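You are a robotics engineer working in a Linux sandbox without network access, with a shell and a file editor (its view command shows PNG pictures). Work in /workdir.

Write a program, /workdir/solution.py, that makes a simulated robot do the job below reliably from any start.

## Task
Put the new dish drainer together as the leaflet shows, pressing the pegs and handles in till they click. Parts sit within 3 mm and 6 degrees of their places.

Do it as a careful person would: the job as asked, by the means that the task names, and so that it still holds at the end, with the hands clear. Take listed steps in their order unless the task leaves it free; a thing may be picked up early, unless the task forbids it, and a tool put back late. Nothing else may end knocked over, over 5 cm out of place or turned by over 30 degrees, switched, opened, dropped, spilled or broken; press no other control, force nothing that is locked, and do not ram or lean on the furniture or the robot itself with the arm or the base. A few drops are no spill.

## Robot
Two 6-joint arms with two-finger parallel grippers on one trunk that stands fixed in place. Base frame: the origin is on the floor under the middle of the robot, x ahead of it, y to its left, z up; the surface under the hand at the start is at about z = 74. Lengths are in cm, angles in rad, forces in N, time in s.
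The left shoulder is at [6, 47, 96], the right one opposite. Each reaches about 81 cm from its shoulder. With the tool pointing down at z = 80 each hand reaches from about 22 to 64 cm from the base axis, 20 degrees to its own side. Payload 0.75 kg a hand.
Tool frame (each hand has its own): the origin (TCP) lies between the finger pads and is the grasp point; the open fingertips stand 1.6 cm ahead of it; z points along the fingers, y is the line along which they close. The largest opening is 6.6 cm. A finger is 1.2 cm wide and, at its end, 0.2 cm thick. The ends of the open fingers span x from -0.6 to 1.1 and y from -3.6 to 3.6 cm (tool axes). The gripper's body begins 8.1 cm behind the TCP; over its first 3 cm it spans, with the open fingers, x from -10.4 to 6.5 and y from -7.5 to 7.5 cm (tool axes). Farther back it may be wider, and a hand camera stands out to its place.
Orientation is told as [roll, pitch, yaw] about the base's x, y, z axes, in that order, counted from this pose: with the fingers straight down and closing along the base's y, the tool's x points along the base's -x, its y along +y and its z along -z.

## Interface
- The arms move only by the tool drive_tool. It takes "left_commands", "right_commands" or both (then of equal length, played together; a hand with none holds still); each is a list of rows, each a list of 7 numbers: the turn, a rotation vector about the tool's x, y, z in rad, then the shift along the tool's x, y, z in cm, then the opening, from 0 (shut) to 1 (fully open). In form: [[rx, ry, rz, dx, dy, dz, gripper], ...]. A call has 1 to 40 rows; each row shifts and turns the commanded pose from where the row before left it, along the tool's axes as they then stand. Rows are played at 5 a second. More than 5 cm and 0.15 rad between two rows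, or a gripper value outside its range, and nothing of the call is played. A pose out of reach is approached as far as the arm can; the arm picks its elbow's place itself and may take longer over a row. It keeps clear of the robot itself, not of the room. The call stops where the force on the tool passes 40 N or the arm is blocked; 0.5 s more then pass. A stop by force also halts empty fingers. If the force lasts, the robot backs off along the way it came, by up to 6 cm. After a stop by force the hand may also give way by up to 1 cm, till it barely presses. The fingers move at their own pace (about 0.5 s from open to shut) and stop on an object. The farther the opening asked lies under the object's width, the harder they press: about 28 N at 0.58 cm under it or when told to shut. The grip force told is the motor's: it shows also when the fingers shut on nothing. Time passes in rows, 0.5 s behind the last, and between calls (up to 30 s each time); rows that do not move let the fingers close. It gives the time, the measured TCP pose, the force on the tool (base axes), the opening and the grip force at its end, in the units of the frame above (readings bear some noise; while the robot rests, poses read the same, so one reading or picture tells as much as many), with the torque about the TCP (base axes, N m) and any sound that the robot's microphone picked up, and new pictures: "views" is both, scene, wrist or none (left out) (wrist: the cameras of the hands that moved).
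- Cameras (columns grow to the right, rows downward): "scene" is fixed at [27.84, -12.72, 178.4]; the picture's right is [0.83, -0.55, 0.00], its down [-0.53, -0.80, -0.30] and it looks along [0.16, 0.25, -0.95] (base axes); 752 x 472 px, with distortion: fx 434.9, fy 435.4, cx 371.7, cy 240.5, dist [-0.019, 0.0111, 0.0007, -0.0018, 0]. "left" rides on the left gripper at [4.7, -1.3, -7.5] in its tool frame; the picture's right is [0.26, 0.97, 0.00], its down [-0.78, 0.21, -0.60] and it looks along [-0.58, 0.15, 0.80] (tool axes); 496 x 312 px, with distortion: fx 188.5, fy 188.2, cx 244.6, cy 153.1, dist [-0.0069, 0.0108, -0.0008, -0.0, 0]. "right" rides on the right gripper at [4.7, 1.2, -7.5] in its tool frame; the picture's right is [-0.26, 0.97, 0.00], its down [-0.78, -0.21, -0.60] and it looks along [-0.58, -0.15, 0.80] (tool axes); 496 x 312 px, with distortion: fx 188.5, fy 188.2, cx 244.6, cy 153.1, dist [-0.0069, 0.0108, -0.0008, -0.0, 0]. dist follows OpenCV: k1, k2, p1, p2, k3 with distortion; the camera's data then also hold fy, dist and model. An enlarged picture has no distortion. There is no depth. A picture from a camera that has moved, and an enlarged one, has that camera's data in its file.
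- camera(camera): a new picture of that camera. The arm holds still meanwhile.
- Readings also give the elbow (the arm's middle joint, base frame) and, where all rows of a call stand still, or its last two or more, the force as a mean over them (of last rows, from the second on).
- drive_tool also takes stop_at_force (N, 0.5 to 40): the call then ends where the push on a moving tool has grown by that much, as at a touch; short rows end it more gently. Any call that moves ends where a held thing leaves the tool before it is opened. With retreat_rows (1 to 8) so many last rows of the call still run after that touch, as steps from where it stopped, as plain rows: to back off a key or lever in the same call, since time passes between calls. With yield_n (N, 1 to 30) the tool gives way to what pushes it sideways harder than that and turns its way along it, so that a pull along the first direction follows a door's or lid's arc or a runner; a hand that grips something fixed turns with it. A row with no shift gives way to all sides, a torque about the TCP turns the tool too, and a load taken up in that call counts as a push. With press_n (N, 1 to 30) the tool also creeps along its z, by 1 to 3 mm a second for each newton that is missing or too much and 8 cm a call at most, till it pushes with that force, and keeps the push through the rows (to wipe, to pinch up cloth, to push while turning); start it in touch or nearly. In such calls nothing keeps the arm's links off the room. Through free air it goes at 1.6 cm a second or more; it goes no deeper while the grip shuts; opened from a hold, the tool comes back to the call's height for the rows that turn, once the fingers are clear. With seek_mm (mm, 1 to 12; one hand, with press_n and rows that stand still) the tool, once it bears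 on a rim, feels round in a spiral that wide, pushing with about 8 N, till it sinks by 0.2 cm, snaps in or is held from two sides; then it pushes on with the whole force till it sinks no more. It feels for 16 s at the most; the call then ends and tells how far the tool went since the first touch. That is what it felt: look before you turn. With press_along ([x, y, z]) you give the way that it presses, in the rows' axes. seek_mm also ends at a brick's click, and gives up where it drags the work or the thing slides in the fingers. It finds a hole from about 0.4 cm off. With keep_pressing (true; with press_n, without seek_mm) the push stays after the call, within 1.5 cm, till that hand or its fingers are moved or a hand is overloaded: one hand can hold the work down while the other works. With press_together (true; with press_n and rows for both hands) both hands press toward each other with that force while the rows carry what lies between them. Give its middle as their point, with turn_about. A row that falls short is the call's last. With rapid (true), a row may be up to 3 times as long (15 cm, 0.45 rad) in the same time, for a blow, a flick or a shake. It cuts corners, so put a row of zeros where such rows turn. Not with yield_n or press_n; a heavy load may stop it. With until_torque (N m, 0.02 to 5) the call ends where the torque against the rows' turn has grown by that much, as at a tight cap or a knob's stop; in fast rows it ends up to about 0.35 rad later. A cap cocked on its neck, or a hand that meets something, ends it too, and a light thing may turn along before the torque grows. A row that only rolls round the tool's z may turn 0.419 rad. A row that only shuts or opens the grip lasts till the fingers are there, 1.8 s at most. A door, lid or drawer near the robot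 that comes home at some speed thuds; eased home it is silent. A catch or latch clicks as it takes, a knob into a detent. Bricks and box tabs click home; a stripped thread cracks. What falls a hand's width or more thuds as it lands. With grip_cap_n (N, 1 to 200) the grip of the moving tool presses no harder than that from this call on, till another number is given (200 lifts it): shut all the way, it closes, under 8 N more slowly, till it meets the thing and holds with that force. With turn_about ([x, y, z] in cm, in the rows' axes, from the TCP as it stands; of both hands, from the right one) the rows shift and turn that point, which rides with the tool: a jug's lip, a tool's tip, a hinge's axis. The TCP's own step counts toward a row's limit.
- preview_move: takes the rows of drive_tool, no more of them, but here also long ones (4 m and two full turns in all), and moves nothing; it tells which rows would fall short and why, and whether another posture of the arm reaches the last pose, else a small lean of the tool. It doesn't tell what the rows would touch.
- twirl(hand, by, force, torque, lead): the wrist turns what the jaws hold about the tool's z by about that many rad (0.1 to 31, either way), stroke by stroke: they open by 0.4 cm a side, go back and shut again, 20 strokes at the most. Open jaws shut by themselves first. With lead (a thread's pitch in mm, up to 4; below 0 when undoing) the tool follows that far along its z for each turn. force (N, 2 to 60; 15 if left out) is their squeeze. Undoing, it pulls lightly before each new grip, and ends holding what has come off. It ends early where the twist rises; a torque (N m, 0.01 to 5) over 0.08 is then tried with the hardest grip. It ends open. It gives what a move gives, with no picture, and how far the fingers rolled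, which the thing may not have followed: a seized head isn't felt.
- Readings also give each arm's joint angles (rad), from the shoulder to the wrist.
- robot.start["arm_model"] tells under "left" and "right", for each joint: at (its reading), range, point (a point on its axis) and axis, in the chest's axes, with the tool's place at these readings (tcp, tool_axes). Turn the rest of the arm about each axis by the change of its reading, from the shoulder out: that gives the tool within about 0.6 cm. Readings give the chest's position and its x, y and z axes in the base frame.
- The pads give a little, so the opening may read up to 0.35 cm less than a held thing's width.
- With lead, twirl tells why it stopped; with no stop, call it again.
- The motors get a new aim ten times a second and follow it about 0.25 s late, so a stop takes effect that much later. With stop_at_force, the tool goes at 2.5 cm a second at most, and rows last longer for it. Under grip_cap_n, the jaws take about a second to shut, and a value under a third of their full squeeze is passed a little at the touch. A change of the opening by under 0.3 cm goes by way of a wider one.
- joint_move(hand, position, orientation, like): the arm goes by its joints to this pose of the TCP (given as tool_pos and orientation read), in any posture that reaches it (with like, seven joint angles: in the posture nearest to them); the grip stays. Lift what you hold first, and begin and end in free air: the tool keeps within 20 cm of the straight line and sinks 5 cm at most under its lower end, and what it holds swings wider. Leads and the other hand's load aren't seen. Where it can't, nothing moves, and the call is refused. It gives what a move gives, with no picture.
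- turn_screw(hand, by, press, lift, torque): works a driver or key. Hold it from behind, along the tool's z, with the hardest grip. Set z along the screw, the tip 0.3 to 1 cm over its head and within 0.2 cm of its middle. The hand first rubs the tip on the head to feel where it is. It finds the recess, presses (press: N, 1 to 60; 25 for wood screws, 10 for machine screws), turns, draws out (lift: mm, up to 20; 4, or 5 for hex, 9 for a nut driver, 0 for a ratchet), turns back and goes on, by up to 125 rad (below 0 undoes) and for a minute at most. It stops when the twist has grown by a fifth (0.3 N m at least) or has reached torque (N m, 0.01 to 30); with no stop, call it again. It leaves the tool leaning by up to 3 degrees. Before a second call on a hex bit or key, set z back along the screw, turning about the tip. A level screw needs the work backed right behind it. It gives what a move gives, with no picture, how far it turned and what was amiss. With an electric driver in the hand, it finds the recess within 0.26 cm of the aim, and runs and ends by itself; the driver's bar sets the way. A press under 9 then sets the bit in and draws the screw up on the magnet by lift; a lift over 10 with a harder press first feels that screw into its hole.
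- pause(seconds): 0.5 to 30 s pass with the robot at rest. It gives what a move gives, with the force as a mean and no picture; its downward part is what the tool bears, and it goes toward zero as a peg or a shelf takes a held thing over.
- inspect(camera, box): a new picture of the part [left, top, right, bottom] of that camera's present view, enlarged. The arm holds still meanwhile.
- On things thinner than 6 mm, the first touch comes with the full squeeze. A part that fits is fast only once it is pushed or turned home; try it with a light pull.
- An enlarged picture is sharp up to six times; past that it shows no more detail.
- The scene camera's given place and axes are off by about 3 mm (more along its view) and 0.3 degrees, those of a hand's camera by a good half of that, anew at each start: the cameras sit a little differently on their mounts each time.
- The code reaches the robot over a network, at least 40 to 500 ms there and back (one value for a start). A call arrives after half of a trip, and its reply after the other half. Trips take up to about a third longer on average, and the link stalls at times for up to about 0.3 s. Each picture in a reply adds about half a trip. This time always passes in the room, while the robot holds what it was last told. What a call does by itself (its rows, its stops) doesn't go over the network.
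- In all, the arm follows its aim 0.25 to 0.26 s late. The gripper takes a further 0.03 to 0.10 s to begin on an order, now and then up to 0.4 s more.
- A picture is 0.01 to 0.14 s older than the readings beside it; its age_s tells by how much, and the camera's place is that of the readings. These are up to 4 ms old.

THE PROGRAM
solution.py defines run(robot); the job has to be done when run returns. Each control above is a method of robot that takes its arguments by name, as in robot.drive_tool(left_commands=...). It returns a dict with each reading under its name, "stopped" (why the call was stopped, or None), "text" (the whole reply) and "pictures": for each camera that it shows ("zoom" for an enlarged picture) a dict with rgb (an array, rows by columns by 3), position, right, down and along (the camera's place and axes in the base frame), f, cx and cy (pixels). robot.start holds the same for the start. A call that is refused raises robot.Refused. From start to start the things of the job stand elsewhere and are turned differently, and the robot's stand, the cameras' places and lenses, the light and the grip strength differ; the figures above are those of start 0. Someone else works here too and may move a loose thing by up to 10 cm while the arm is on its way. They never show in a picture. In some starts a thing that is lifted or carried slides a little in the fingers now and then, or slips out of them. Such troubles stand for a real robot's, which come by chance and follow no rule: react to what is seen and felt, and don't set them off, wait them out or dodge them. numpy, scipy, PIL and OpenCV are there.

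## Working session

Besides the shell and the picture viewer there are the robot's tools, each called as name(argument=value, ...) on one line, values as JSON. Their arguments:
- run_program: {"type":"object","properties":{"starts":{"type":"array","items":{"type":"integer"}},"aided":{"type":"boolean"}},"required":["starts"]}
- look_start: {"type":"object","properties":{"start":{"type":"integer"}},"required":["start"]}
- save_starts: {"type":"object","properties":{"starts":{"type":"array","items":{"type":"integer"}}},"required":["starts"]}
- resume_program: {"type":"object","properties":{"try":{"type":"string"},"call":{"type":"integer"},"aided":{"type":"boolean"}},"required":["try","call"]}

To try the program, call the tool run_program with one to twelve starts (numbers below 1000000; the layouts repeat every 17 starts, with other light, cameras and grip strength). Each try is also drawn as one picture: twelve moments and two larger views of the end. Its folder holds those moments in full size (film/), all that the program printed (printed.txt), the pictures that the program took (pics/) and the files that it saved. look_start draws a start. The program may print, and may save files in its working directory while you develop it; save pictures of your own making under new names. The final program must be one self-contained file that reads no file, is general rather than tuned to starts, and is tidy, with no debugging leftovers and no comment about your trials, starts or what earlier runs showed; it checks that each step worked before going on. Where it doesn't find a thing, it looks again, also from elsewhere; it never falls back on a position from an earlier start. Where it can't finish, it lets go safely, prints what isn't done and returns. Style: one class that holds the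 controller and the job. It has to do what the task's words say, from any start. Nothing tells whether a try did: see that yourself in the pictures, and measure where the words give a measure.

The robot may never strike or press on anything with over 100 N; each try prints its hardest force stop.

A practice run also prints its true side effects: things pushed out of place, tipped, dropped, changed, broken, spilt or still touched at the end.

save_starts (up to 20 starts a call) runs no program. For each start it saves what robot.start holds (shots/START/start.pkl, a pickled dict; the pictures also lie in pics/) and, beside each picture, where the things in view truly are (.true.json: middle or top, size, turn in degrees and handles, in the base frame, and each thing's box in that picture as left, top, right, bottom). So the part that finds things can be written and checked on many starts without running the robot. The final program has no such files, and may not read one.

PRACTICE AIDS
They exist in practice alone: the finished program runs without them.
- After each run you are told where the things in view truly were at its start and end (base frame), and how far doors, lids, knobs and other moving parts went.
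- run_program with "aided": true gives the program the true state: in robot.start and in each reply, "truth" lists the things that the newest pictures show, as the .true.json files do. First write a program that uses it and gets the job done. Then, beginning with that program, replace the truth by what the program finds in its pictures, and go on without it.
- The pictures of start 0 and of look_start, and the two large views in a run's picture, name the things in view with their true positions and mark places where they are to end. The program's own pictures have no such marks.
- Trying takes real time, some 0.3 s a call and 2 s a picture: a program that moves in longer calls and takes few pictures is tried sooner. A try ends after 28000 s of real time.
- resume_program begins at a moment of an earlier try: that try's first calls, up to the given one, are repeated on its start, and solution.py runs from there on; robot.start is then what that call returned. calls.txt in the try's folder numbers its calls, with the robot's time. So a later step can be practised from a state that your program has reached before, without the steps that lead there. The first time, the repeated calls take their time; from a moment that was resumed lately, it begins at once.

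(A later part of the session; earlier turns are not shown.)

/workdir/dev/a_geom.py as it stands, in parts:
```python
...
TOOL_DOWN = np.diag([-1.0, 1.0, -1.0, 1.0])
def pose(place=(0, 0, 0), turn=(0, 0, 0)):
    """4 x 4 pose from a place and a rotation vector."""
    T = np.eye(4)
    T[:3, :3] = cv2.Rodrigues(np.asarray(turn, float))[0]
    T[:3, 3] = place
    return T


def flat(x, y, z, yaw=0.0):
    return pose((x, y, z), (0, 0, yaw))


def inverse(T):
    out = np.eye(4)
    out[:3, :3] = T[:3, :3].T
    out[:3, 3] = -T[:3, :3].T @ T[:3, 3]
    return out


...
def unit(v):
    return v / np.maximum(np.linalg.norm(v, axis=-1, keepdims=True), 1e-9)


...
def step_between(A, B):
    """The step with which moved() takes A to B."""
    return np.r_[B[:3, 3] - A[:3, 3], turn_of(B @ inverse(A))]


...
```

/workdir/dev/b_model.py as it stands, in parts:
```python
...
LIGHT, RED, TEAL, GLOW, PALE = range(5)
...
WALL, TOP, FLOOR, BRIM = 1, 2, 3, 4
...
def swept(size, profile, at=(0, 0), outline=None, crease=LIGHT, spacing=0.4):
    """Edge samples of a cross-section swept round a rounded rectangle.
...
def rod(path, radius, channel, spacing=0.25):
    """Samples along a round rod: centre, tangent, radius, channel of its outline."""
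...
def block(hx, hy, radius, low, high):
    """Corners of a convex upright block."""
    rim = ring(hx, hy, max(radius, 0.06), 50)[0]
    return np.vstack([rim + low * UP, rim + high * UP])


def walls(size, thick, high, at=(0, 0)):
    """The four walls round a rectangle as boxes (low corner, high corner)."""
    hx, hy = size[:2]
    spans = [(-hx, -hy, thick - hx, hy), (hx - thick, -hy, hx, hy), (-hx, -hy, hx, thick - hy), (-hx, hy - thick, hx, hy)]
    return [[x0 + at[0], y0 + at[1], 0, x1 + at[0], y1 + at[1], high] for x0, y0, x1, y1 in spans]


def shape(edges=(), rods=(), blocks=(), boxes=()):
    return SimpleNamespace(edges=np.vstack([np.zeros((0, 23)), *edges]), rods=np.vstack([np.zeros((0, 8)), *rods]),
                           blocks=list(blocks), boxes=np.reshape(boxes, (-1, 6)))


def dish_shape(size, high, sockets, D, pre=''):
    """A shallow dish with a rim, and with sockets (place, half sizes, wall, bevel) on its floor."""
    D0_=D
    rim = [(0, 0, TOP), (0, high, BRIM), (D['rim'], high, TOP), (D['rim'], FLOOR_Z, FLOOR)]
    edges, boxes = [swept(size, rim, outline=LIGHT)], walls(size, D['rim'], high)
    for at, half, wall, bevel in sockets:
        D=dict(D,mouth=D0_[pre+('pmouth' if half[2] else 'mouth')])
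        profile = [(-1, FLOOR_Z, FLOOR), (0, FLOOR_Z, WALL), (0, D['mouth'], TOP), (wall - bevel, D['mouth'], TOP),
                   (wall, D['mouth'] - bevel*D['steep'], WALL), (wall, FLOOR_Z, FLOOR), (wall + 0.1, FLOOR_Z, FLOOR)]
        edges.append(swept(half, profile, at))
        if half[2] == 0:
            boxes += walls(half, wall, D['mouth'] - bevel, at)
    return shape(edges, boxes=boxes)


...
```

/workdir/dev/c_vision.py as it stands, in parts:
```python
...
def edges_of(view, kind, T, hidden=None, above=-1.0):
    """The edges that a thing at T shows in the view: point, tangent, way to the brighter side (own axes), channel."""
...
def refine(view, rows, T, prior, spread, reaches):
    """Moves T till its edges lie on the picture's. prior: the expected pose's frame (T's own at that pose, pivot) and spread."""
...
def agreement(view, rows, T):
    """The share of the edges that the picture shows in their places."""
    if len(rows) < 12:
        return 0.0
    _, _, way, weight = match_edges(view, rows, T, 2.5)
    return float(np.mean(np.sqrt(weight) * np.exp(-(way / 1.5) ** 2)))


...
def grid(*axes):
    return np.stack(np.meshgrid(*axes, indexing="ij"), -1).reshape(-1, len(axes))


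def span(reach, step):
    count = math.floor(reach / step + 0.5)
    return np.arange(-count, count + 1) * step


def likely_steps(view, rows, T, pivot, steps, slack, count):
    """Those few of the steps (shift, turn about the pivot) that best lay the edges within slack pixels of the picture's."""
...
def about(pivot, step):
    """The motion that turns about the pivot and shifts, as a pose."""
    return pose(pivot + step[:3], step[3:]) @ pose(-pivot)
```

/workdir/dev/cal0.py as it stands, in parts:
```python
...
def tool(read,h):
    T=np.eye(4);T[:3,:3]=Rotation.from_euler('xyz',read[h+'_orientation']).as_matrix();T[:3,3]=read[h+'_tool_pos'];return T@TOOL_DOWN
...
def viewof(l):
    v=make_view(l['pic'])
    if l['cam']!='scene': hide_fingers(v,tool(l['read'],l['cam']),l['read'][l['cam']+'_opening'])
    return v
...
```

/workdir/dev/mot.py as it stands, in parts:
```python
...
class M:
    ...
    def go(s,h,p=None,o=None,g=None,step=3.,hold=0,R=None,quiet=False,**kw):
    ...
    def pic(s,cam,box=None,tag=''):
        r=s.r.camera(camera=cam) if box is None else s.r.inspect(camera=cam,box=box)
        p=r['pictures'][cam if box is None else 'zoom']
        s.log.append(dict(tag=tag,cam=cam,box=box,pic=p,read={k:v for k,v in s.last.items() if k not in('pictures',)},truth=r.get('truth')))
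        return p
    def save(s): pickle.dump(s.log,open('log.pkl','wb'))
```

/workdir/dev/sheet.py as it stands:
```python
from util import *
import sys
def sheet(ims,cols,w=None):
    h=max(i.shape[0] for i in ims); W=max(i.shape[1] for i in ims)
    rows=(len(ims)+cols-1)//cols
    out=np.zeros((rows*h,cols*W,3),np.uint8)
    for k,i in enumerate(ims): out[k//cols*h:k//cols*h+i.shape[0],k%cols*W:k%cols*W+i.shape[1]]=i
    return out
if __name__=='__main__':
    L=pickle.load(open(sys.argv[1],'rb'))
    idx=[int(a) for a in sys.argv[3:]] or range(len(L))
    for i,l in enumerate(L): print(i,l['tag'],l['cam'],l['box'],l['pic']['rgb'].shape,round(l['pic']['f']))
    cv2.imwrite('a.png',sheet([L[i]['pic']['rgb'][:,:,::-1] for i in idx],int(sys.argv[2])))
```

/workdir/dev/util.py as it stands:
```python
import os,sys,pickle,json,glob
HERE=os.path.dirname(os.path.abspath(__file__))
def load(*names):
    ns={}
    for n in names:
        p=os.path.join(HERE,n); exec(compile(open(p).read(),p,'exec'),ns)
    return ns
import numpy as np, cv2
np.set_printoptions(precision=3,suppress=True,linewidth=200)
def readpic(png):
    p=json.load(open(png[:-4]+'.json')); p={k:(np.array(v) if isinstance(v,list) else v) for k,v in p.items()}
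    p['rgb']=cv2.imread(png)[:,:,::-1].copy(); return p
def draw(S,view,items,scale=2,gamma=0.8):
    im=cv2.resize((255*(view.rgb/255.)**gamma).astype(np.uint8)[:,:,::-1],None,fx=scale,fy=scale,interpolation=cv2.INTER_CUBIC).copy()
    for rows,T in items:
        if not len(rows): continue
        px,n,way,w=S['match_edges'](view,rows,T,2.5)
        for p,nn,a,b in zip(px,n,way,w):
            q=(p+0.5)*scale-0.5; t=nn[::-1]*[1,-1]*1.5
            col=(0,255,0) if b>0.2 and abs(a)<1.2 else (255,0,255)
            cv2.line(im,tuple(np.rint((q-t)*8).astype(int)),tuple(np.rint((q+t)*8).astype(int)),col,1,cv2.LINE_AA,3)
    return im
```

View /workdir/a.png

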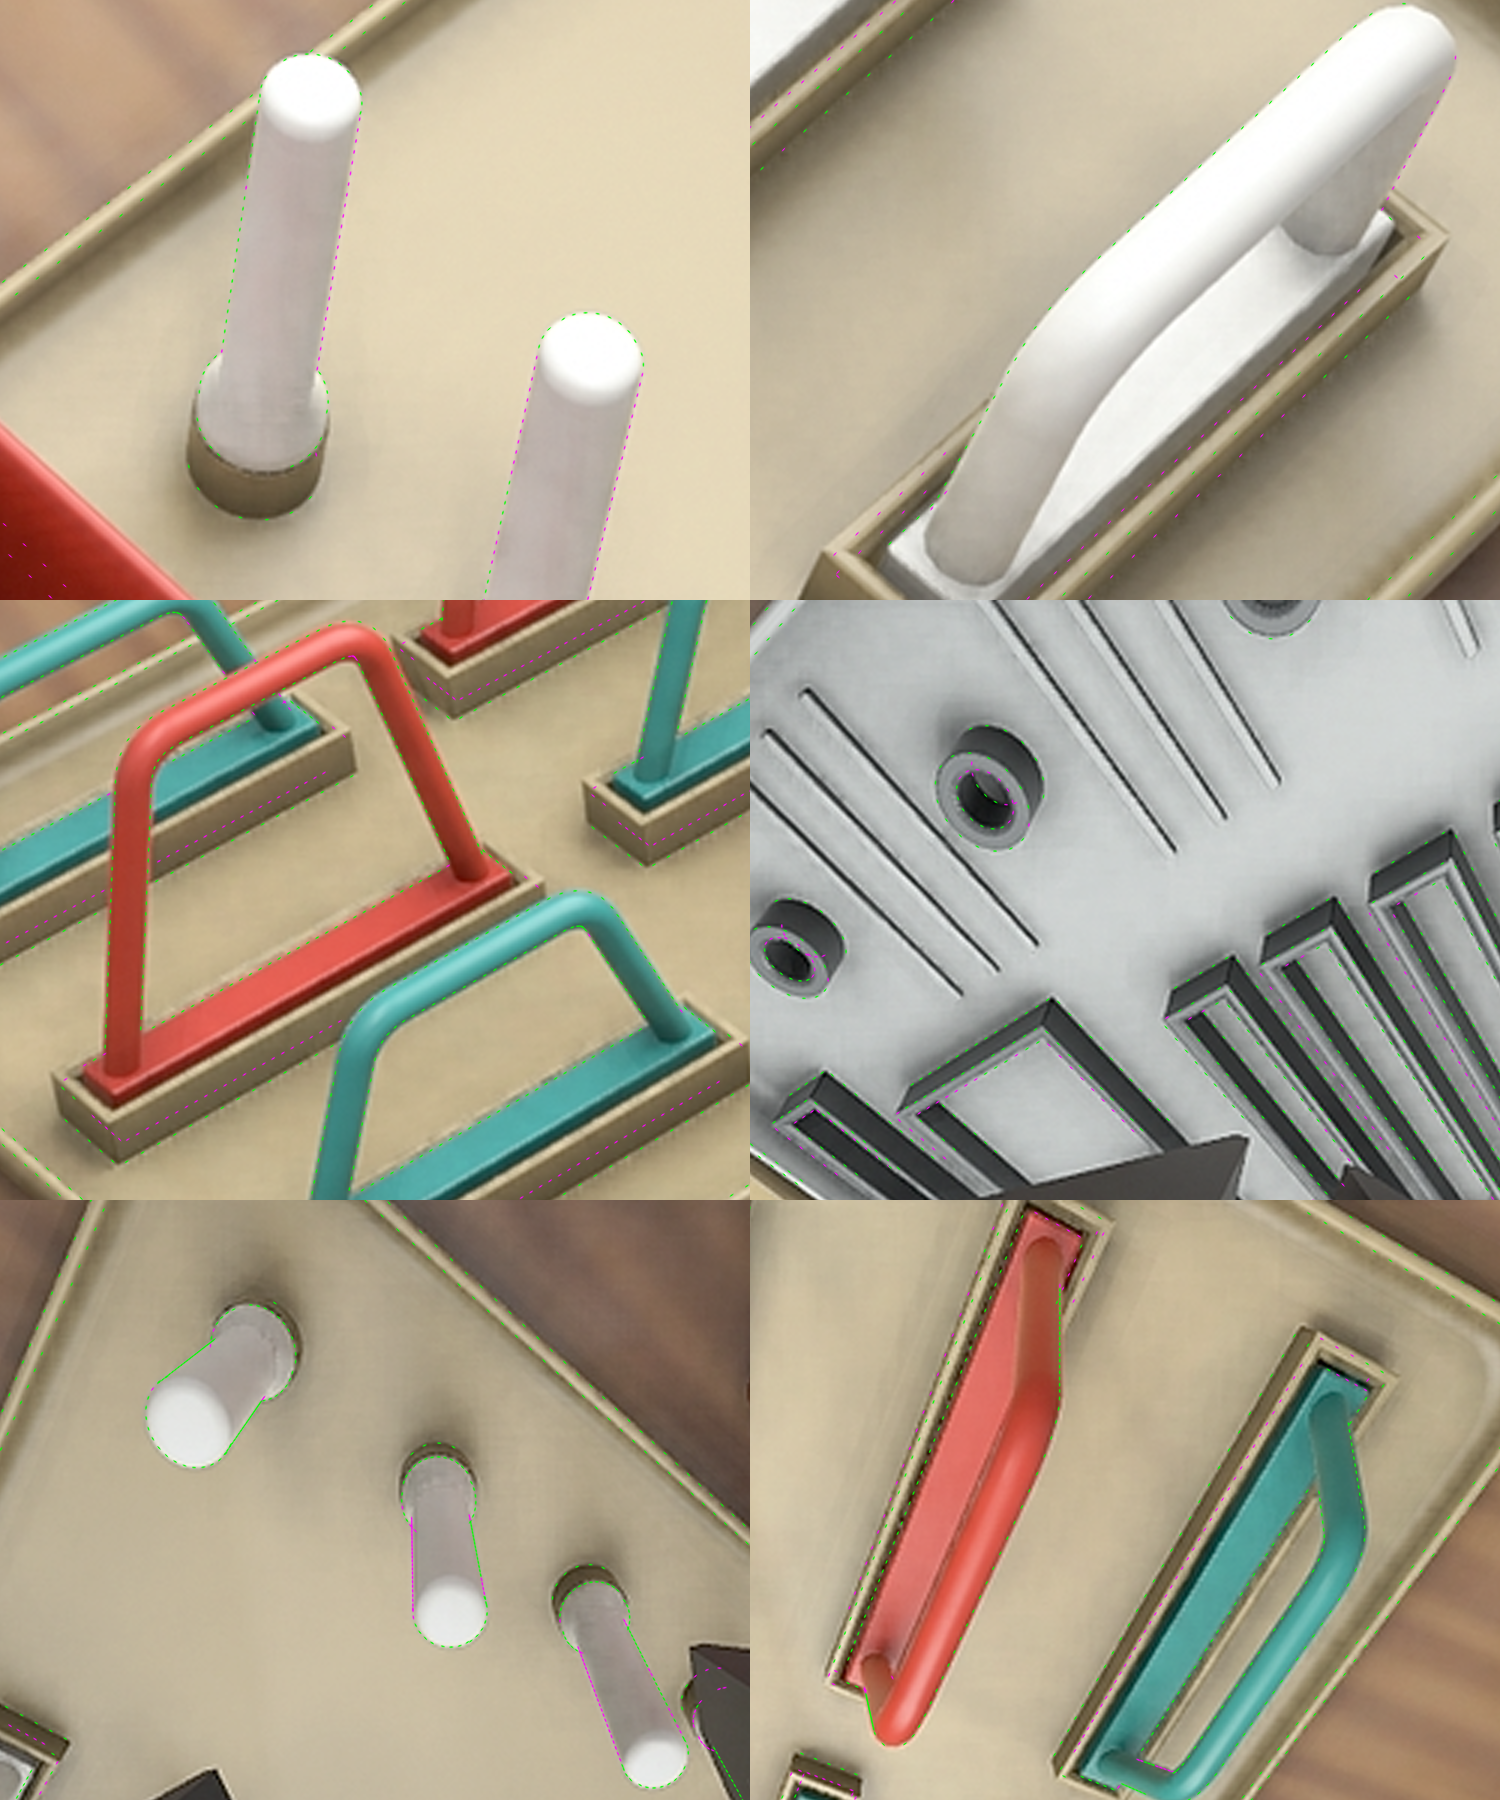

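```bash
cd /workdir; python - <<'E'
import pickle,json
s=pickle.load(open('shots/1/start.pkl','rb'))
print([k for k in s])
print(json.dumps(s['arm_model'],default=str))
for k in s:
    if k not in('pictures','arm_model','text'): print(k,s[k])
print(s['text'])
E
cat > dev/b_model.py.new <<'E'
E
rm dev/b_model.py.new; cp dev/b_model.py dev/b_model_param.py
python - <<'E'
p='/workdir/dev/b_model.py'; s=open(p).read()
i=s.index("def dish_shape")
s=s[:i]+'''def dish_shape(size, high, sockets):
    """A shallow dish with a rim, and with bevelled sockets (place, half sizes) on its floor."""
    rim = [(0, 0, TOP), (0, high, BRIM), (RIM, high, TOP), (RIM, FLOOR_Z, FLOOR)]
    profile = [(-1, FLOOR_Z, FLOOR), (0, FLOOR_Z, WALL), (0, MOUTH_Z, TOP), (0.21, MOUTH_Z, TOP),
               (0.38, MOUTH_Z - 0.17, WALL), (0.38, FLOOR_Z, FLOOR), (0.5, FLOOR_Z, FLOOR)]
    edges, boxes = [swept(size, rim, outline=LIGHT)], walls(size, RIM, high)
    for at, half in sockets:
        edges.append(swept(half, profile, at, spacing=0.2 if half[2] else 0.4))
        if not half[2]:
            boxes += walls(half, 0.38, MOUTH_Z - 0.17, at)
    return shape(edges, boxes=boxes)


def arch_shape(length, height, radius, spread, shoulder, channel):
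    """A hoop or a handle: a bent rod on a bar. It runs along x; the origin is under the bar's middle."""
    start, corner = np.array([spread, 0, 1.42]), np.array([shoulder, 0, height - radius])
    a, b = corner + 0.8 * unit(start - corner), corner - [0.8, 0, 0]
    half = [start] + [(1 - s) ** 2 * a + 2 * s * (1 - s) * corner + s * s * b for s in np.linspace(0, 1, 7)]
    path = half + [p * [-1, 1, 1] for p in half[::-1]]
    size = (length / 2, 0.6, 0)
    bar = swept(size, [(0.4, 0, TOP), (0, 0, TOP), (0, 1.42, TOP), (0.4, 1.42, TOP)], outline=channel, spacing=0.25)
    return shape([bar], [rod(path, radius, channel)], [block(*size, 0, 1.42)])


def peg_shape():
    collar = swept((0.89,) * 3, [(0.4, 1.25, TOP), (0, 1.25, TOP), (0, 1.74, TOP), (0.21, 2.0, TOP)], outline=PALE, spacing=0.12)
    cap = swept((0.68,) * 3, [(0, 5, TOP), (0, 9.15, TOP), (0.08, 9.32, TOP), (0.25, 9.4, TOP), (0.6, 9.4, TOP)], outline=PALE, spacing=0.15)
    return shape([collar, cap], [rod([(0, 0, 2.2), (0, 0, 8.9)], 0.68, PALE)],
                 [block(0.89, 0.89, 0.89, 1.25, 1.74), block(0.5, 0.5, 0.5, 0, 1.25)])


def cup_shape():
    profile = [(0.4, 0, WALL), (0.15, 0, WALL), (0, 0.15, WALL), (0, 9.47, TOP), (0.25, 9.47, WALL), (0.25, 5, WALL)]
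    corners = [rod([(x, y, 0.3), (x, y, 9.3)], 0.6, RED) for x in (-2, 2) for y in (-2, 2)]
    return shape([swept((2.6, 2.6, 0.6), profile, outline=RED, crease=GLOW, spacing=0.25)], corners, [block(2.6, 2.6, 0.6, 0.1, 9.5)])


TABLE_Z, FLOOR_Z, MOUTH_Z, RIM = 74.0, 0.4, 1.6, 0.27
QUARTER = math.pi / 2

# Where the parts go, in the leaflet's order: kind, place on the base (x toward the cups) and turn.
SEATS = ([("tall", -11.8 + 2.9 * k, 4.2, QUARTER) for k in range(3)] + [("low", -11.8 + 2.9 * k, 4.2, QUARTER) for k in range(3, 6)]
         + [("cup", 9.5, y, 0) for y in (0.2, 7.2)] + [("handle", x, 0, QUARTER) for x in (-15.2, 15.2)]
         + [("peg", x, -7.2, 0) for x in (-10.8, -3.6, 3.6, 10.8)])
SOCKET = dict(tall=(1.0, 5.6, 0), low=(1.0, 5.6, 0), cup=(3.01, 3.01, 0), handle=(1.0, 4.4, 0), peg=(0.95, 0.95, 0.95))

# Where the packing trays hold them.
HOLDERS = dict(hoop_tray=[("tall" if (x > 0) == (y != 0) else "low", x, y) for x in (-7, 7) for y in (-7, 0, 7)],
               peg_tray=[("handle", 6, y) for y in (-2, -8)] + [("peg", -10.5, y) for y in (-7.5, -2.5, 2.5, 7.5)])
HOLDER = dict(tall=(5.68, 1.06, 0), low=(5.68, 1.06, 0), handle=(4.47, 1.06, 0), peg=(0.94, 0.94, 0.94))

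SHAPES = dict(base=dish_shape((17, 11.5, 1.65), 2.22, [((x, y), SOCKET[kind]) for kind, x, y, _ in SEATS]),
              tall=arch_shape(10.4, 9.3, 0.35, 4.56, 2.78, RED), low=arch_shape(10.4, 6.5, 0.35, 4.56, 2.78, TEAL),
              handle=arch_shape(8.0, 6.5, 0.5, 3.4, 3.03, PALE), peg=peg_shape(), cup=cup_shape(),
              **{tray: dish_shape((14.5, 11.5, 1.8), 1.3, [((x, y), HOLDER[kind]) for kind, x, y in held]) for tray, held in HOLDERS.items()})


'''
open(p,'w').write(s)
E
python dev/cal0.py | awk '{print $1,$2,$3,$4,$5}' | paste - - - - | column -t | head -20
```

```text
['stopped', 'text', 'time', 'left_tool_pos', 'left_orientation', 'left_force', 'left_wrist_torque', 'left_opening', 'left_grip_force', 'left_joint angles', 'left_elbow', 'right_tool_pos', 'right_orientation', 'right_force', 'right_wrist_torque', 'right_opening', 'right_grip_force', 'right_joint angles', 'right_elbow', 'chest position', 'chest axes', 'pictures', 'arm_model']
{"left": {"at": [0.89605, 0.23457, 0.0, 1.40848, 0.00017, 1.5132, 0.89099], "range": [[-3.05433, 3.05433], [-1.81514, 1.22173], [0.0, 0.0], [0.03491, 3.10669], [-3.05433, 3.05433], [-1.8326, 2.19911], [-3.05433, 3.05433]], "point": [[6.0, 47.0, -4.8], [6.0, 47.0, 0.0], [6.0, 47.0, 0.0], [13.97, 37.03, 27.79], [26.44, 21.45, 26.35], [32.67, 13.67, 25.63], [32.57, 13.78, 15.16]], "axis": [[0.0, 0.0, -1.0], [0.7809, 0.6247, 0.0], [0.0, 0.0, 0.0], [0.7809, 0.6247, 0.0], [-0.623, 0.7789, 0.0721], [0.7809, 0.6247, -0.0002], [0.0093, -0.0112, 0.9999]], "slides": [false, false, false, false, false, false, false], "tcp": [32.49, 13.89, 5.66], "tool_axes": [[-1.0, 0.0042, 0.0085], [0.0043, 0.9999, 0.0112], [-0.0085, 0.0112, -0.9999]]}, "right": {"at": [0.72204, 0.19827, 0.0, 1.60064, -0.0014, 1.35979, 0.7182], "range": [[-3.05433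, 3.05433], [-1.81514, 1.22173], [0.0, 0.0], [0.03491, 3.10669], [-3.05433, 3.05433], [-1.8326, 2.19911], [-3.05433, 3.05433]], "point": [[6.0, -47.0, -4.8], [6.0, -47.0, 0.0], [6.0, -47.0, 0.0], [14.81, -39.24, 28.24], [29.43, -26.36, 23.72], [36.74, -19.92, 21.46], [36.62, -20.05, 10.98]], "axis": [[0.0, 0.0, 1.0], [-0.661, 0.7504, 0.0], [0.0, 0.0, 0.0], [-0.661, 0.7504, 0.0], [0.731, 0.6438, -0.2261], [-0.6612, 0.7502, -0.0013], [-0.012, -0.0123, -0.9999]], "slides": [false, false, false, false, false, false, false], "tcp": [36.51, -20.17, 1.49], "tool_axes": [[-0.9999, -0.0034, 0.0112], [-0.0035, 0.9999, -0.0123], [-0.0112, -0.0123, -0.9999]]}}
stopped None
time 0.0
left_tool_pos [32.51, 13.89, 101.66]
left_orientation [0.01, 0.009, -0.003]
left_force [0.3, 0.2, -1.2]
left_wrist_torque [-0.02, 0.0, 0.0]
left_opening 6.6
left_grip_force 0.0
left_joint angles [0.895, 0.234, 0.0, 1.408, 0.0, 1.513, 0.892]
left_elbow [13.99, 37.18, 123.63]
right_tool_pos [36.5, -20.18, 97.48]
right_orientation [-0.012, 0.011, 0.004]
right_force [0.7, 0.9, 0.4]
right_wrist_torque [0.02, -0.02, -0.01]
right_opening 6.61
right_grip_force 0.1
right_joint angles [0.723, 0.199, 0.0, 1.6, -0.002, 1.36, 0.717]
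right_elbow [14.81, -39.21, 124.14]
chest position [0.0, -0.01, 96.0]
chest axes [[1.0, 0.0, 0.0], [0.0, 1.0, 0.0], [0.0, 0.0, 1.0]]
time: 0.0
left_tool_pos: [32.51, 13.89, 101.66]
left_orientation: [0.01, 0.009, -0.003]
left_force: [0.3, 0.2, -1.2]
left_wrist_torque: [-0.02, 0.0, 0.0]
left_opening: 6.6
left_grip_force: 0.0
left_joint angles: [0.895, 0.234, 0.0, 1.408, 0.0, 1.513, 0.892]
left_elbow: [13.99, 37.18, 123.63]
right_tool_pos: [36.5, -20.18, 97.48]
right_orientation: [-0.012, 0.011, 0.004]
right_force: [0.7, 0.9, 0.4]
right_wrist_torque: [0.02, -0.02, -0.01]
right_opening: 6.61
right_grip_force: 0.1
right_joint angles: [0.723, 0.199, 0.0, 1.6, -0.002, 1.36, 0.717]
right_elbow: [14.81, -39.21, 124.14]
chest position: [0.0, -0.01, 96.0]
chest axes: [[1.0, 0.0, 0.0], [0.0, 1.0, 0.0], [0.0, 0.0, 1.0]]bash: column: command not found
```

```bash
cd /workdir; cat > dev/d_arm.py <<'E'
# ---------------------------------------------------------------- the arms

SHOULDER = dict(left=np.array([6.0, 47.0, 96.0]), right=np.array([6.0, -47.0, 96.0]))
UPPER_ARM, FOREARM, HAND = 30.6, 30.0, 20.0
FULL_OPENING = 6.6


def joints_of(hand, T):
    """Joint angles that give the tool this pose, with the elbow up; the arm is stretched where it is too far."""
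    x, y, z = T[:3, 3] - HAND * T[:3, 2] - SHOULDER[hand]
    far = math.hypot(x, y, z)
    bend = math.acos(min(1.0, (far ** 2 - UPPER_ARM ** 2 - FOREARM ** 2) / (2 * UPPER_ARM * FOREARM)))
    waist = math.atan2(y, x)
    lift = math.atan2(math.hypot(x, y), z) - math.atan2(FOREARM * math.sin(bend), UPPER_ARM + FOREARM * math.cos(bend))
    R = (flat(0, 0, 0, waist) @ pose(turn=(0, lift + bend, 0)))[:3, :3].T @ T[:3, :3]
    return np.array([waist, lift, bend, math.atan2(R[1, 2], R[0, 2]), math.acos(min(1.0, R[2, 2])), math.atan2(R[2, 1], -R[2, 0])])


def pose_of(hand, q):
    """The tool's pose at these joint angles."""
    return (flat(*SHOULDER[hand], q[0]) @ pose(turn=(0, q[1], 0)) @ pose((0, 0, UPPER_ARM), (0, q[2], 0))
            @ flat(0, 0, FOREARM, q[3]) @ pose(turn=(0, q[4], 0)) @ flat(0, 0, HAND, q[5]))


def tool_pose(place, orientation):
    T = pose(place)
    T[:3, :3] = Rotation.from_euler("xyz", orientation).as_matrix()
    return T @ TOOL_DOWN


E
cat > dev/build.py <<'E'
import sys,os
HERE=os.path.dirname(os.path.abspath(__file__))
open('/workdir/solution.py','w').write(''.join(open(os.path.join(HERE,n)).read() for n in sys.argv[1:]))
E
cat > dev/x1.py <<'E'
exec(open('/workdir/dev/mot.py').read()) if False else None
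E
cat > dev/x1.py <<'E'
def run(robot):
    m=M(robot); log=[]
    def tr(r,h): return tool_pose(r[h+'_tool_pos'],r[h+'_orientation'])
    for h,p,o,other in (('left',[44,14,88],[0,0,-0.7],'right'),('right',[44,-6,88],[0,0,0.9],'left')):
        s=1 if other=='left' else -1
        m.go(other,[25,s*25,108],[0,0,-s*0.5],quiet=True)
        m.go(h,np.array(p)+[0,0,10],o,g=0.15,quiet=True); m.go(h,p,o)
        q0=joints_of(h,tool_pose(p,o)); n=0
        for k in list(range(0,12))+list(range(12,-12,-1))+list(range(-12,4))+[2,1,0,1,2,3,4,-6,-6,6,6]:
            q=q0+k*np.array([.0012,.002,.003,.004,.004,.004]); T=pose_of(h,q)
            r=m.go(h,T[:3,3],R=T[:3,:3],quiet=True)
            log.append((h,k,q,joints_of(h,tr(r,h)),r[h+'_joint angles'],r[h+'_force']))
            if n%6==0: m.pic(h,[100,0,396,186],'k%d'%k)
            n+=1
        r=robot.pause(seconds=10); log.append((h,k,q,joints_of(h,tr(r,h)),r[h+'_joint angles'],r[h+'_force']))
    pickle.dump(log,open('hys.pkl','wb')); m.save()
E
python dev/build.py a_geom.py d_arm.py mot.py x1.py; python - <<'E'
import json
t=json.load(open('/workdir/shots/7/pics/000_scene.true.json')) if __import__('os').path.exists('/workdir/shots/7/pics/000_scene.true.json') else None
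import glob; print(glob.glob('/workdir/shots/7/*')+glob.glob('/workdir/shots/7/*/*'))
for n in range(17):
    f=glob.glob(f'/workdir/shots/{n}/**/*scene*.true.json',recursive=True)[0]; t=json.load(open(f))
    t=t if isinstance(t,list) else t.get('things',t)
    g=lambda s:[a for a in t if s in a['name']]
    import numpy as np
    c=lambda a:np.round(a['centre'][:2]).astype(int).tolist()
    print(n,'base',c(g('base')[0]),g('base')[0]['yaw'],'hoops',np.round(np.mean([a['centre'][:2] for a in g('plate hoop')],0)),'pegs',np.round(np.mean([a['centre'][:2] for a in g('tumbler')],0)+[10.5,0]),'cups',[c(a) for a in g('cup')])
E
```

```text
['/workdir/shots/7/start.pkl', '/workdir/shots/7/pics', '/workdir/shots/7/pics/000_scene.png', '/workdir/shots/7/pics/000_left.json', '/workdir/shots/7/pics/000_left.png', '/workdir/shots/7/pics/000_scene.json', '/workdir/shots/7/pics/000_scene.true.json', '/workdir/shots/7/pics/000_right.true.json', '/workdir/shots/7/pics/000_right.png', '/workdir/shots/7/pics/000_left.true.json', '/workdir/shots/7/pics/000_right.json']
0 base [57, 15] 93.0 hoops [54. 46.] pegs [ 51. -19.] cups [[35, 0], [33, 15]]
1 base [53, 5] 178.0 hoops [58. 31.] pegs [ 58. -31.] cups [[38, -26], [37, -36]]
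2 base [52, 14] -88.0 hoops [53. 48.] pegs [ 51. -17.] cups [[58, -13], [34, 2]]
3 base [47, -4] -89.0 hoops [48. 27.] pegs [ 45. -38.] cups [[55, -32], [30, -13]]
4 base [57, 14] -93.0 hoops [55. 45.] pegs [ 56. -16.] cups [[55, -34], [39, 13]]
5 base [52, 0] 85.0 hoops [57. 33.] pegs [ 57. -33.] cups [[52, -30], [38, -37]]
6 base [52, 11] -94.0 hoops [47. 43.] pegs [ 46. -22.] cups [[65, -21], [30, -3]]
7 base [54, 14] -89.0 hoops [52. 45.] pegs [ 50. -16.] cups [[38, -34], [35, 6]]
8 base [49, 10] 157.0 hoops [51. 41.] pegs [ 50. -22.] cups [[47, -24], [53, -39]]
9 base [48, 5] -86.0 hoops [48. 38.] pegs [ 46. -26.] cups [[30, -5], [40, -44]]
10 base [56, 0] -89.0 hoops [53. 32.] pegs [ 52. -32.] cups [[47, -36], [35, -5]]
11 base [49, -5] -86.0 hoops [48. 27.] pegs [ 46. -36.] cups [[29, -7], [50, -30]]
12 base [44, 1] 1.0 hoops [46. 35.] pegs [ 48. -27.] cups [[44, -21], [33, -45]]
13 base [42, -5] -94.0 hoops [47. 26.] pegs [ 47. -39.] cups [[56, -34], [43, -38]]
14 base [48, 8] -173.0 hoops [51. 35.] pegs [ 50. -29.] cups [[50, -26], [42, -11]]
15 base [51, 0] -84.0 hoops [46. 33.] pegs [ 46. -32.] cups [[42, -29], [32, -47]]
16 base [49, 11] -87.0 hoops [46. 42.] pegs [ 46. -22.] cups [[55, -15], [34, -39]]
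```

run_program(starts=[9], aided=true)

```text
start 9: the program ran to its end; ended at 150 s after 156 calls; force stops 0; side effects: none; picture: runs/010_start9/film.png
truly, at the start (base frame, cm): drainer base middle [48.3, 4.7, 75.2], turned -86.0 degrees; tall plate hoop middle [55.1, 44.0, 79.1], turned -95.0 degrees; tall plate hoop middle [40.6, 38.1, 79.1], turned -95.0 degrees; tall plate hoop middle [54.0, 30.0, 79.1], turned -95.0 degrees; low plate hoop middle [41.2, 45.1, 77.7], turned -95.0 degrees; low plate hoop middle [54.5, 37.0, 77.7], turned -95.0 degrees; low plate hoop middle [40.0, 31.2, 77.7], turned -95.0 degrees; cutlery cup middle [29.9, -5.2, 78.7], turned 101.0 degrees; cutlery cup middle [39.7, -44.3, 78.7], turned 19.0 degrees; tumbler peg middle [35.0, -19.0, 79.1], turned 90.0 degrees; tumbler peg middle [35.0, -24.0, 79.1], turned 90.0 degrees; tumbler peg middle [35.0, -29.0, 79.1], turned 90.0 degrees; tumbler peg middle [35.0, -34.0, 79.1], turned 90.0 degrees; drainer handle middle [51.5, -28.5, 77.6], turned -90.0 degrees; drainer handle middle [51.5, -34.5, 77.6], turned -90.0 degrees; peg packing tray middle [45.5, -26.5, 74.8], turned -90.0 degrees
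truly, at the end (base frame, cm): drainer base middle [48.3, 4.7, 75.2], turned -86.0 degrees; tall plate hoop middle [55.1, 44.0, 79.1], turned -95.0 degrees; tall plate hoop middle [40.6, 38.1, 79.1], turned -95.0 degrees; tall plate hoop middle [54.0, 30.0, 79.1], turned -95.0 degrees; low plate hoop middle [41.2, 45.1, 77.7], turned -95.0 degrees; low plate hoop middle [54.5, 37.0, 77.7], turned -95.0 degrees; low plate hoop middle [40.0, 31.2, 77.7], turned -95.0 degrees; cutlery cup middle [29.9, -5.2, 78.7], turned 101.0 degrees; cutlery cup middle [39.7, -44.3, 78.7], turned 19.0 degrees; tumbler peg middle [35.0, -19.0, 79.1], turned 90.0 degrees; tumbler peg middle [35.0, -34.0, 79.1], turned 90.0 degrees; drainer handle middle [51.5, -28.5, 77.6], turned -90.0 degrees; drainer handle middle [51.5, -34.5, 77.6], turned -90.0 degrees; peg packing tray middle [45.5, -26.5, 74.8], turned -90.0 degrees; drainer leaflet middle [75.7, 10.2, 87.3], turned -92.0 degrees; hoop packing tray middle [47.6, 37.6, 74.8], turned -95.0 degrees
left t 5.2 cmd [44. 14. 88.] [ 0.   0.  -0.7] err [ 0.02 -0.24  0.64] [-0.007 -0.006  0.003] F [0.6, -0.4, 1.3] op 1.04 0.1 None
right t 80.6 cmd [44. -6. 88.] [0.  0.  0.9] err [-0.18  0.07 -0.71] [-0.009  0.011  0.002] F [5.1, 6.7, -0.4] op 0.98 0.1 None
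```

```bash
cd /workdir; python -c "import matplotlib; print(matplotlib.__version__)"; cat > dev/t3.py <<'E'
from cal0 import *
L=pickle.load(open('runs/010_start9/hys.pkl','rb'))
for h in('left','right'):
    A=[l for l in L if l[0]==h]; q0=A[0][2]
    print(h)
    for i,l in enumerate(A):
        if i%2==0 or i>50: print('%3d'%l[1],np.round((l[3]-q0)*1000,1),np.round((l[3]-l[2])*1000,1),l[5])
L=pickle.load(open('runs/010_start9/log.pkl','rb'))
B=flat(48.3,4.7,74,np.radians(-86))
for l in L:
    v=viewof(l); eye=v.T[:3,3]; rows=edges_of(v,'base',B); res=[]
    for s in likely_steps(v,rows,B,eye,grid([0],[0],[0],span(.13,.013),span(.13,.013),span(.12,.03)),4,2):
        T=about(eye,s)@B
        for reaches in([10,7,5],[4,3,2]):
            rows=edges_of(v,'base',T); T=refine(v,rows,T,(B,pose(eye)),[1.5,1.5,1.5,.08,.08,.08],reaches)
        res.append((agreement(v,rows,T),T))
    a,T=max(res,key=lambda r:r[0]); tl=tool(l['read'],l['cam'])@pose((0,0,8))
    print(l['cam'],l['tag'],round(a,2),step_between(tl,B@inverse(T)@tl)*[1,1,1,57.3,57.3,57.3])
E
python dev/t3.py
```

```text
left
  0 [-2.6 -6.9 -8.4 -1.9  6.3 -5. ] [-2.6 -6.9 -8.4 -1.9  6.3 -5. ] [1.2, 0.2, 2.4]
  2 [-0.3 -1.2 -0.   2.   8.2  6.1] [-2.7 -5.2 -6.  -6.   0.2 -1.9] [-0.5, 0.1, 1.5]
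  4 [ 2.6  6.5  1.4  9.5 20.1 15.8] [ -2.2  -1.5 -10.6  -6.5   4.1  -0.2] [-0.7, 0.8, 1.1]
  6 [ 4.4 13.3  4.3 18.2 29.2 20.2] [ -2.8   1.3 -13.7  -5.8   5.2  -3.8] [-1.1, 0.5, 1.1]
  8 [ 6.8 16.4 15.5 26.7 37.6 31.3] [-2.8  0.4 -8.5 -5.3  5.6 -0.7] [-3.4, 2.9, 0.5]
 10 [10.8 20.5 18.6 32.4 43.9 43.9] [ -1.2   0.5 -11.4  -7.6   3.9   3.9] [-1.7, 1.1, 1.0]
 12 [16.2 23.1 25.7 38.6 47.9 47.6] [  1.8  -0.9 -10.3  -9.4  -0.1  -0.4] [-0.9, 0.4, 0.8]
 10 [16.2 23.4 26.9 36.6 47.4 48.1] [ 4.2  3.4 -3.1 -3.4  7.4  8.1] [-1.5, 2.1, 1.2]
  8 [12.7 24.3 18.5 31.8 40.4 36.9] [ 3.1  8.3 -5.5 -0.2  8.4  4.9] [0.3, -0.3, -0.1]
  6 [11.7 24.3 15.3 19.5 35.  32.2] [ 4.5 12.3 -2.7 -4.5 11.   8.2] [-0.2, 0.3, -0.4]
  4 [ 6.3 23.8 11.2 20.6 23.8 21.2] [ 1.5 15.8 -0.8  4.6  7.8  5.2] [-1.6, 1.2, -0.8]
  2 [ 5.3 23.   2.7  5.1 16.3 10.8] [ 2.9 19.  -3.3 -2.9  8.3  2.8] [1.6, -2.2, -0.8]
  0 [ 1.  22.5 -5.9  2.7  9.5 -1.9] [ 1.  22.5 -5.9  2.7  9.5 -1.9] [-0.2, 1.7, -2.0]
 -2 [ 1.6 22.4 -7.7 -7.7  1.1 -4.9] [ 4.  26.4 -1.7  0.3  9.1  3.1] [1.3, -0.1, -2.7]
 -4 [ -1.2  19.2 -17.  -16.6 -11.6 -11.8] [ 3.6 27.2 -5.  -0.6  4.4  4.2] [4.8, -4.1, -1.3]
 -6 [ -2.4  11.3 -18.9 -26.4 -16.5 -21.7] [ 4.8 23.3 -0.9 -2.4  7.5  2.3] [3.8, -3.6, -1.8]
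 -8 [ -5.8   9.5 -24.5 -31.8 -21.6 -30.1] [ 3.8 25.5 -0.5  0.2 10.4  1.9] [0.1, -0.4, -2.2]
-10 [ -7.9   6.7 -29.5 -43.2 -30.6 -35. ] [ 4.1 26.7  0.5 -3.2  9.4  5. ] [2.5, -2.3, -2.0]
-12 [-12.2   3.4 -38.5 -44.2 -38.1 -47.6] [ 2.2 27.4 -2.5  3.8  9.9  0.4] [2.1, -0.9, -2.2]
-10 [-11.9   1.8 -36.8 -44.7 -41.7 -38. ] [ 0.1 21.8 -6.8 -4.7 -1.7  2. ] [3.9, -2.9, -0.4]
 -8 [ -9.3   1.8 -32.7 -38.3 -32.3 -36. ] [ 0.3 17.8 -8.7 -6.3 -0.3 -4. ] [3.9, -4.4, -0.9]
 -6 [ -7.5   1.8 -26.2 -27.3 -23.8 -24.3] [-0.3 13.8 -8.2 -3.3  0.2 -0.3] [2.6, -2.8, 0.4]
 -4 [ -6.5   0.7 -18.5 -18.7 -17.8 -16.3] [-1.7  8.7 -6.5 -2.7 -1.8 -0.3] [1.5, -1.6, 0.1]
 -2 [ -2.2   0.9 -17.2 -14.3   2.   -6.8] [  0.2   4.9 -11.2  -6.3  10.    1.2] [-1.7, 0.2, -0.4]
  0 [  0.3  -0.2 -14.3  -5.2   7.5   3.9] [  0.3  -0.2 -14.3  -5.2   7.5   3.9] [-1.5, 1.5, 0.2]
  2 [ 1.6  2.  -6.8  2.1  9.7  5. ] [ -0.8  -2.  -12.8  -5.9   1.7  -3. ] [-1.2, 0.4, 0.9]
  3 [ 3.1  6.6 -2.8  5.2 17.2 13.6] [ -0.5   0.6 -11.8  -6.8   5.2   1.6] [-3.5, 0.8, 0.5]
  2 [ 3.3  6.6 -2.1  5.2 16.5 13.7] [ 0.9  2.6 -8.1 -2.8  8.5  5.7] [-2.0, 0.5, 0.7]
  1 [ 2.1  7.5 -3.3  3.  16.8  8.2] [ 0.9  5.5 -6.3 -1.  12.8  4.2] [-1.0, 1.5, 1.2]
  0 [ 1.7  6.6 -2.1  1.9  9.5 -0.9] [ 1.7  6.6 -2.1  1.9  9.5 -0.9] [-1.9, 0.8, -0.2]
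  1 [ 1.1  5.8 -1.1 -2.2  5.3  4.8] [-0.1  3.8 -4.1 -6.2  1.3  0.8] [-0.6, 0.9, -0.3]
  2 [ 0.7  7.2 -3.7  1.8 17.6  3.2] [-1.7  3.2 -9.7 -6.2  9.6 -4.8] [-4.8, 3.0, 0.2]
  3 [ 2.6  6.7 -2.9  7.3 17.2 11.4] [ -1.    0.7 -11.9  -4.7   5.2  -0.6] [0.1, 0.1, 0.7]
  4 [ 2.7  8.  -1.2 10.4 18.3  9.6] [ -2.1  -0.  -13.2  -5.6   2.3  -6.4] [-0.1, -0.8, 1.7]
 -6 [ -3.6   7.9 -14.7 -21.3 -15.  -19.6] [ 3.6 19.9  3.3  2.7  9.   4.4] [-0.9, 0.2, -1.1]
 -6 [ -4.7   8.1 -16.7 -21.2 -15.1 -20.7] [ 2.5 20.1  1.3  2.8  8.9  3.3] [-0.3, -0.2, -2.2]
  6 [ 6.5 12.3 -3.6 17.1 31.2 20.7] [ -0.7   0.3 -21.6  -6.9   7.2  -3.3] [0.0, 0.2, 2.1]
  6 [ 6.7 11.9  1.4 17.3 29.5 22.7] [ -0.5  -0.1 -16.6  -6.7   5.5  -1.3] [1.1, -0.4, 1.1]
  6 [ 7.3 15.3  2.8 19.5 31.8 22.7] [  0.1   3.3 -15.2  -4.5   7.8  -1.3] [0.4, 0.3, 0.6]
right
  0 [ 2.5 16.8 -7.8  1.9  5.1  0.3] [ 2.5 16.8 -7.8  1.9  5.1  0.3] [5.1, 4.5, -0.2]
  2 [ 2.1 17.   1.6 10.  12.1  6.9] [-0.3 13.  -4.4  2.   4.1 -1.1] [-3.2, -3.5, -1.0]
  4 [ 2.1 18.5 -4.6 13.7 26.  15.7] [ -2.7  10.5 -16.6  -2.3  10.   -0.3] [0.6, -0.5, -0.5]
  6 [ 4.5 17.   2.5 23.  34.  15.4] [ -2.7   5.  -15.5  -1.   10.   -8.6] [-4.7, -5.1, 0.2]
  8 [ 7.7 18.1 14.4 30.1 34.  26.9] [-1.9  2.1 -9.6 -1.9  2.  -5.1] [-0.1, -0.2, -0.2]
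 10 [10.6 20.9 20.1 35.2 39.4 36.6] [-1.4  0.9 -9.9 -4.8 -0.6 -3.4] [1.6, 1.2, 1.6]
 12 [11.1 19.9 27.8 48.5 44.9 43.1] [-3.3 -4.1 -8.2  0.5 -3.1 -4.9] [0.2, 0.7, 1.2]
 10 [11.7 20.5 27.9 44.2 44.1 41.1] [-0.3  0.5 -2.1  4.2  4.1  1.1] [-5.9, -5.1, -0.4]
  8 [11.1 22.5 14.  34.1 37.  32. ] [  1.5   6.5 -10.    2.1   5.    0. ] [1.3, 1.7, -0.7]
  6 [ 9.1 19.9 19.6 27.4 20.9 28.2] [ 1.9  7.9  1.6  3.4 -3.1  4.2] [4.9, 5.2, 1.5]
  4 [ 6.5 22.   8.6 21.9 26.8 17.3] [ 1.7 14.  -3.4  5.9 10.8  1.3] [-0.2, 0.2, -0.3]
  2 [ 5.6 19.8  9.8  9.3 13.1  9.6] [ 3.2 15.8  3.8  1.3  5.1  1.6] [-1.7, -0.3, -1.5]
  0 [ 2.6 18.  -4.2  3.6  5.5  0.2] [ 2.6 18.  -4.2  3.6  5.5  0.2] [3.5, 3.0, -0.6]
 -2 [  0.6  19.6 -11.5  -5.4  -4.6  -2.7] [ 3.  23.6 -5.5  2.6  3.4  5.3] [5.0, 6.3, -1.2]
 -4 [ -2.   17.6 -17.7 -11.6  -6.  -15.4] [ 2.8 25.6 -5.7  4.4 10.   0.6] [-0.6, -1.2, -2.1]
 -6 [ -5.1  14.1 -20.1 -18.9 -18.8 -16.3] [ 2.1 26.1 -2.1  5.1  5.2  7.7] [1.4, 0.4, -1.8]
 -8 [ -6.9   8.1 -23.  -25.6 -30.  -27.7] [ 2.7 24.1  1.   6.4  2.   4.3] [5.9, 6.8, -0.7]
-10 [-11.7   5.1 -31.5 -33.6 -31.9 -40.2] [ 0.3 25.1 -1.5  6.4  8.1 -0.2] [1.5, 1.3, -2.2]
-12 [-12.9   3.3 -35.  -39.9 -44.1 -49.8] [ 1.5 27.3  1.   8.1  3.9 -1.8] [3.0, 3.4, -2.3]
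-10 [-13.4   4.1 -38.6 -39.6 -31.7 -40.9] [-1.4 24.1 -8.6  0.4  8.3 -0.9] [-1.3, -2.3, -2.0]
 -8 [-12.7   3.8 -29.5 -31.8 -34.2 -32.4] [-3.1 19.8 -5.5  0.2 -2.2 -0.4] [2.9, 3.6, -0.6]
 -6 [-10.    1.5 -18.4 -23.6 -27.8 -28.2] [-2.8 13.5 -0.4  0.4 -3.8 -4.2] [7.1, 6.2, 0.3]
 -4 [ -7.9   2.8 -16.6 -16.3 -15.9 -20.5] [-3.1 10.8 -4.6 -0.3  0.1 -4.5] [2.4, 3.2, 0.1]
 -2 [ -5.3   2.7 -15.6  -7.5  -4.8 -11.3] [-2.9  6.7 -9.6  0.5  3.2 -3.3] [-0.8, 0.0, -0.5]
  0 [-2.2  3.7 -2.  -5.2 -0.2 -0.6] [-2.2  3.7 -2.  -5.2 -0.2 -0.6] [-2.9, -2.5, -0.5]
  2 [ 0.3  4.2 -1.4  5.8 15.6  9.6] [-2.1  0.2 -7.4 -2.2  7.6  1.6] [-5.5, -6.7, -1.1]
  3 [ 2.1  5.8  2.2 10.3 18.8  9. ] [-1.5 -0.2 -6.8 -1.7  6.8 -3. ] [-3.2, -3.8, -0.2]
  2 [ 1.9  5.2  3.4 10.9 10.1  8.7] [-0.5  1.2 -2.6  2.9  2.1  0.7] [-0.1, 1.1, 0.7]
  1 [ 2.3  5.6 -3.3  9.  12.4  4.2] [ 1.1  3.6 -6.3  5.   8.4  0.2] [-5.8, -6.8, -1.1]
  0 [ 1.7  5.9 -5.3  6.7  4.9  3.9] [ 1.7  5.9 -5.3  6.7  4.9  3.9] [0.6, 1.9, 0.1]
  1 [ 1.9  6.  -5.1  6.7  4.7  4.1] [ 0.7  4.  -8.1  2.7  0.7  0.1] [-1.6, -0.6, 0.0]
  2 [ 2.3  6.9 -5.5  6.5  6.1  4.5] [ -0.1   2.9 -11.5  -1.5  -1.9  -3.5] [2.3, 1.6, 0.5]
  3 [ 2.3  7.3 -1.9 11.  11.3 11. ] [ -1.3   1.3 -10.9  -1.   -0.7  -1. ] [-1.6, -1.3, 0.6]
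  4 [ 2.4  7.3  1.9 16.7 12.9 10.5] [ -2.4  -0.7 -10.1   0.7  -3.1  -5.5] [3.3, 0.9, 1.2]
 -6 [ -5.8   5.7 -21.8 -20.5 -12.1 -18.9] [ 1.4 17.7 -3.8  3.5 11.9  5.1] [-0.9, -1.3, -1.0]
 -6 [ -6.5   5.1 -21.2 -19.3 -13.9 -19.7] [ 0.7 17.1 -3.2  4.7 10.1  4.3] [-1.1, -1.6, -1.0]
  6 [ 5.   7.2 12.4 24.1 19.8 21.4] [-2.2 -4.8 -5.6  0.1 -4.2 -2.6] [-0.4, -0.3, 1.3]
  6 [ 5.3  6.7 14.  24.1 18.6 21.7] [-1.9 -5.3 -4.   0.1 -5.4 -2.3] [0.0, 0.5, 1.6]
  6 [ 4.7  9.6 15.2 25.6 22.7 20. ] [-2.5 -2.4 -2.8  1.6 -1.3 -4. ] [0.0, -0.7, 1.1]
left k0 0.73 [ 0.301 -1.051 -0.211 -2.509 -3.073  2.49 ]
left k6 0.72 [ 0.334 -1.02  -0.305 -2.373 -3.317  2.426]
left k12 0.71 [ 0.348 -0.964 -0.427 -2.773 -3.64   2.351]
left k6 0.73 [ 0.325 -0.993 -0.343 -2.527 -3.463  2.422]
left k0 0.72 [ 0.336 -1.011 -0.246 -2.414 -3.272  2.472]
left k-6 0.73 [ 0.348 -1.018 -0.164 -2.379 -3.004  2.572]
left k-12 0.74 [ 0.303 -1.027 -0.084 -2.522 -2.774  2.609]
left k-6 0.73 [ 0.329 -1.036 -0.141 -2.528 -2.894  2.551]
left k0 0.74 [ 0.308 -1.003 -0.214 -2.539 -3.121  2.508]
left k0 0.73 [ 0.344 -1.    -0.249 -2.425 -3.211  2.486]
left k-6 0.73 [ 0.344 -1.031 -0.177 -2.384 -2.947  2.54 ]
right k0 0.7 [ 0.623 -0.646 -0.354 -3.863 -3.091  2.345]
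right k6 0.71 [ 0.658 -0.687 -0.374 -3.838 -3.075  2.429]
right k12 0.76 [ 0.659 -0.752 -0.379 -2.916 -3.28   2.556]
right k6 0.76 [ 0.632 -0.668 -0.402 -4.149 -3.155  2.538]
right k0 0.69 [ 0.617 -0.654 -0.375 -3.788 -3.068  2.38 ]
right k-6 0.65 [ 0.617 -0.66  -0.363 -3.513 -3.094  2.23 ]
right k-12 0.59 [ 0.601 -0.602 -0.359 -3.856 -2.878  2.044]
right k-6 0.62 [ 0.594 -0.655 -0.386 -3.487 -3.109  2.173]
right k0 0.66 [ 0.622 -0.685 -0.372 -3.353 -3.227  2.291]
right k0 0.69 [ 0.638 -0.668 -0.385 -3.621 -3.147  2.313]
right k-6 0.63 [ 0.626 -0.662 -0.375 -3.458 -3.105  2.197]Traceback (most recent call last):
  File "<string>", line 1, in <module>
    import matplotlib; print(matplotlib.__version__)
    ^^^^^^^^^^^^^^^^^
ModuleNotFoundError: No module named 'matplotlib'
```

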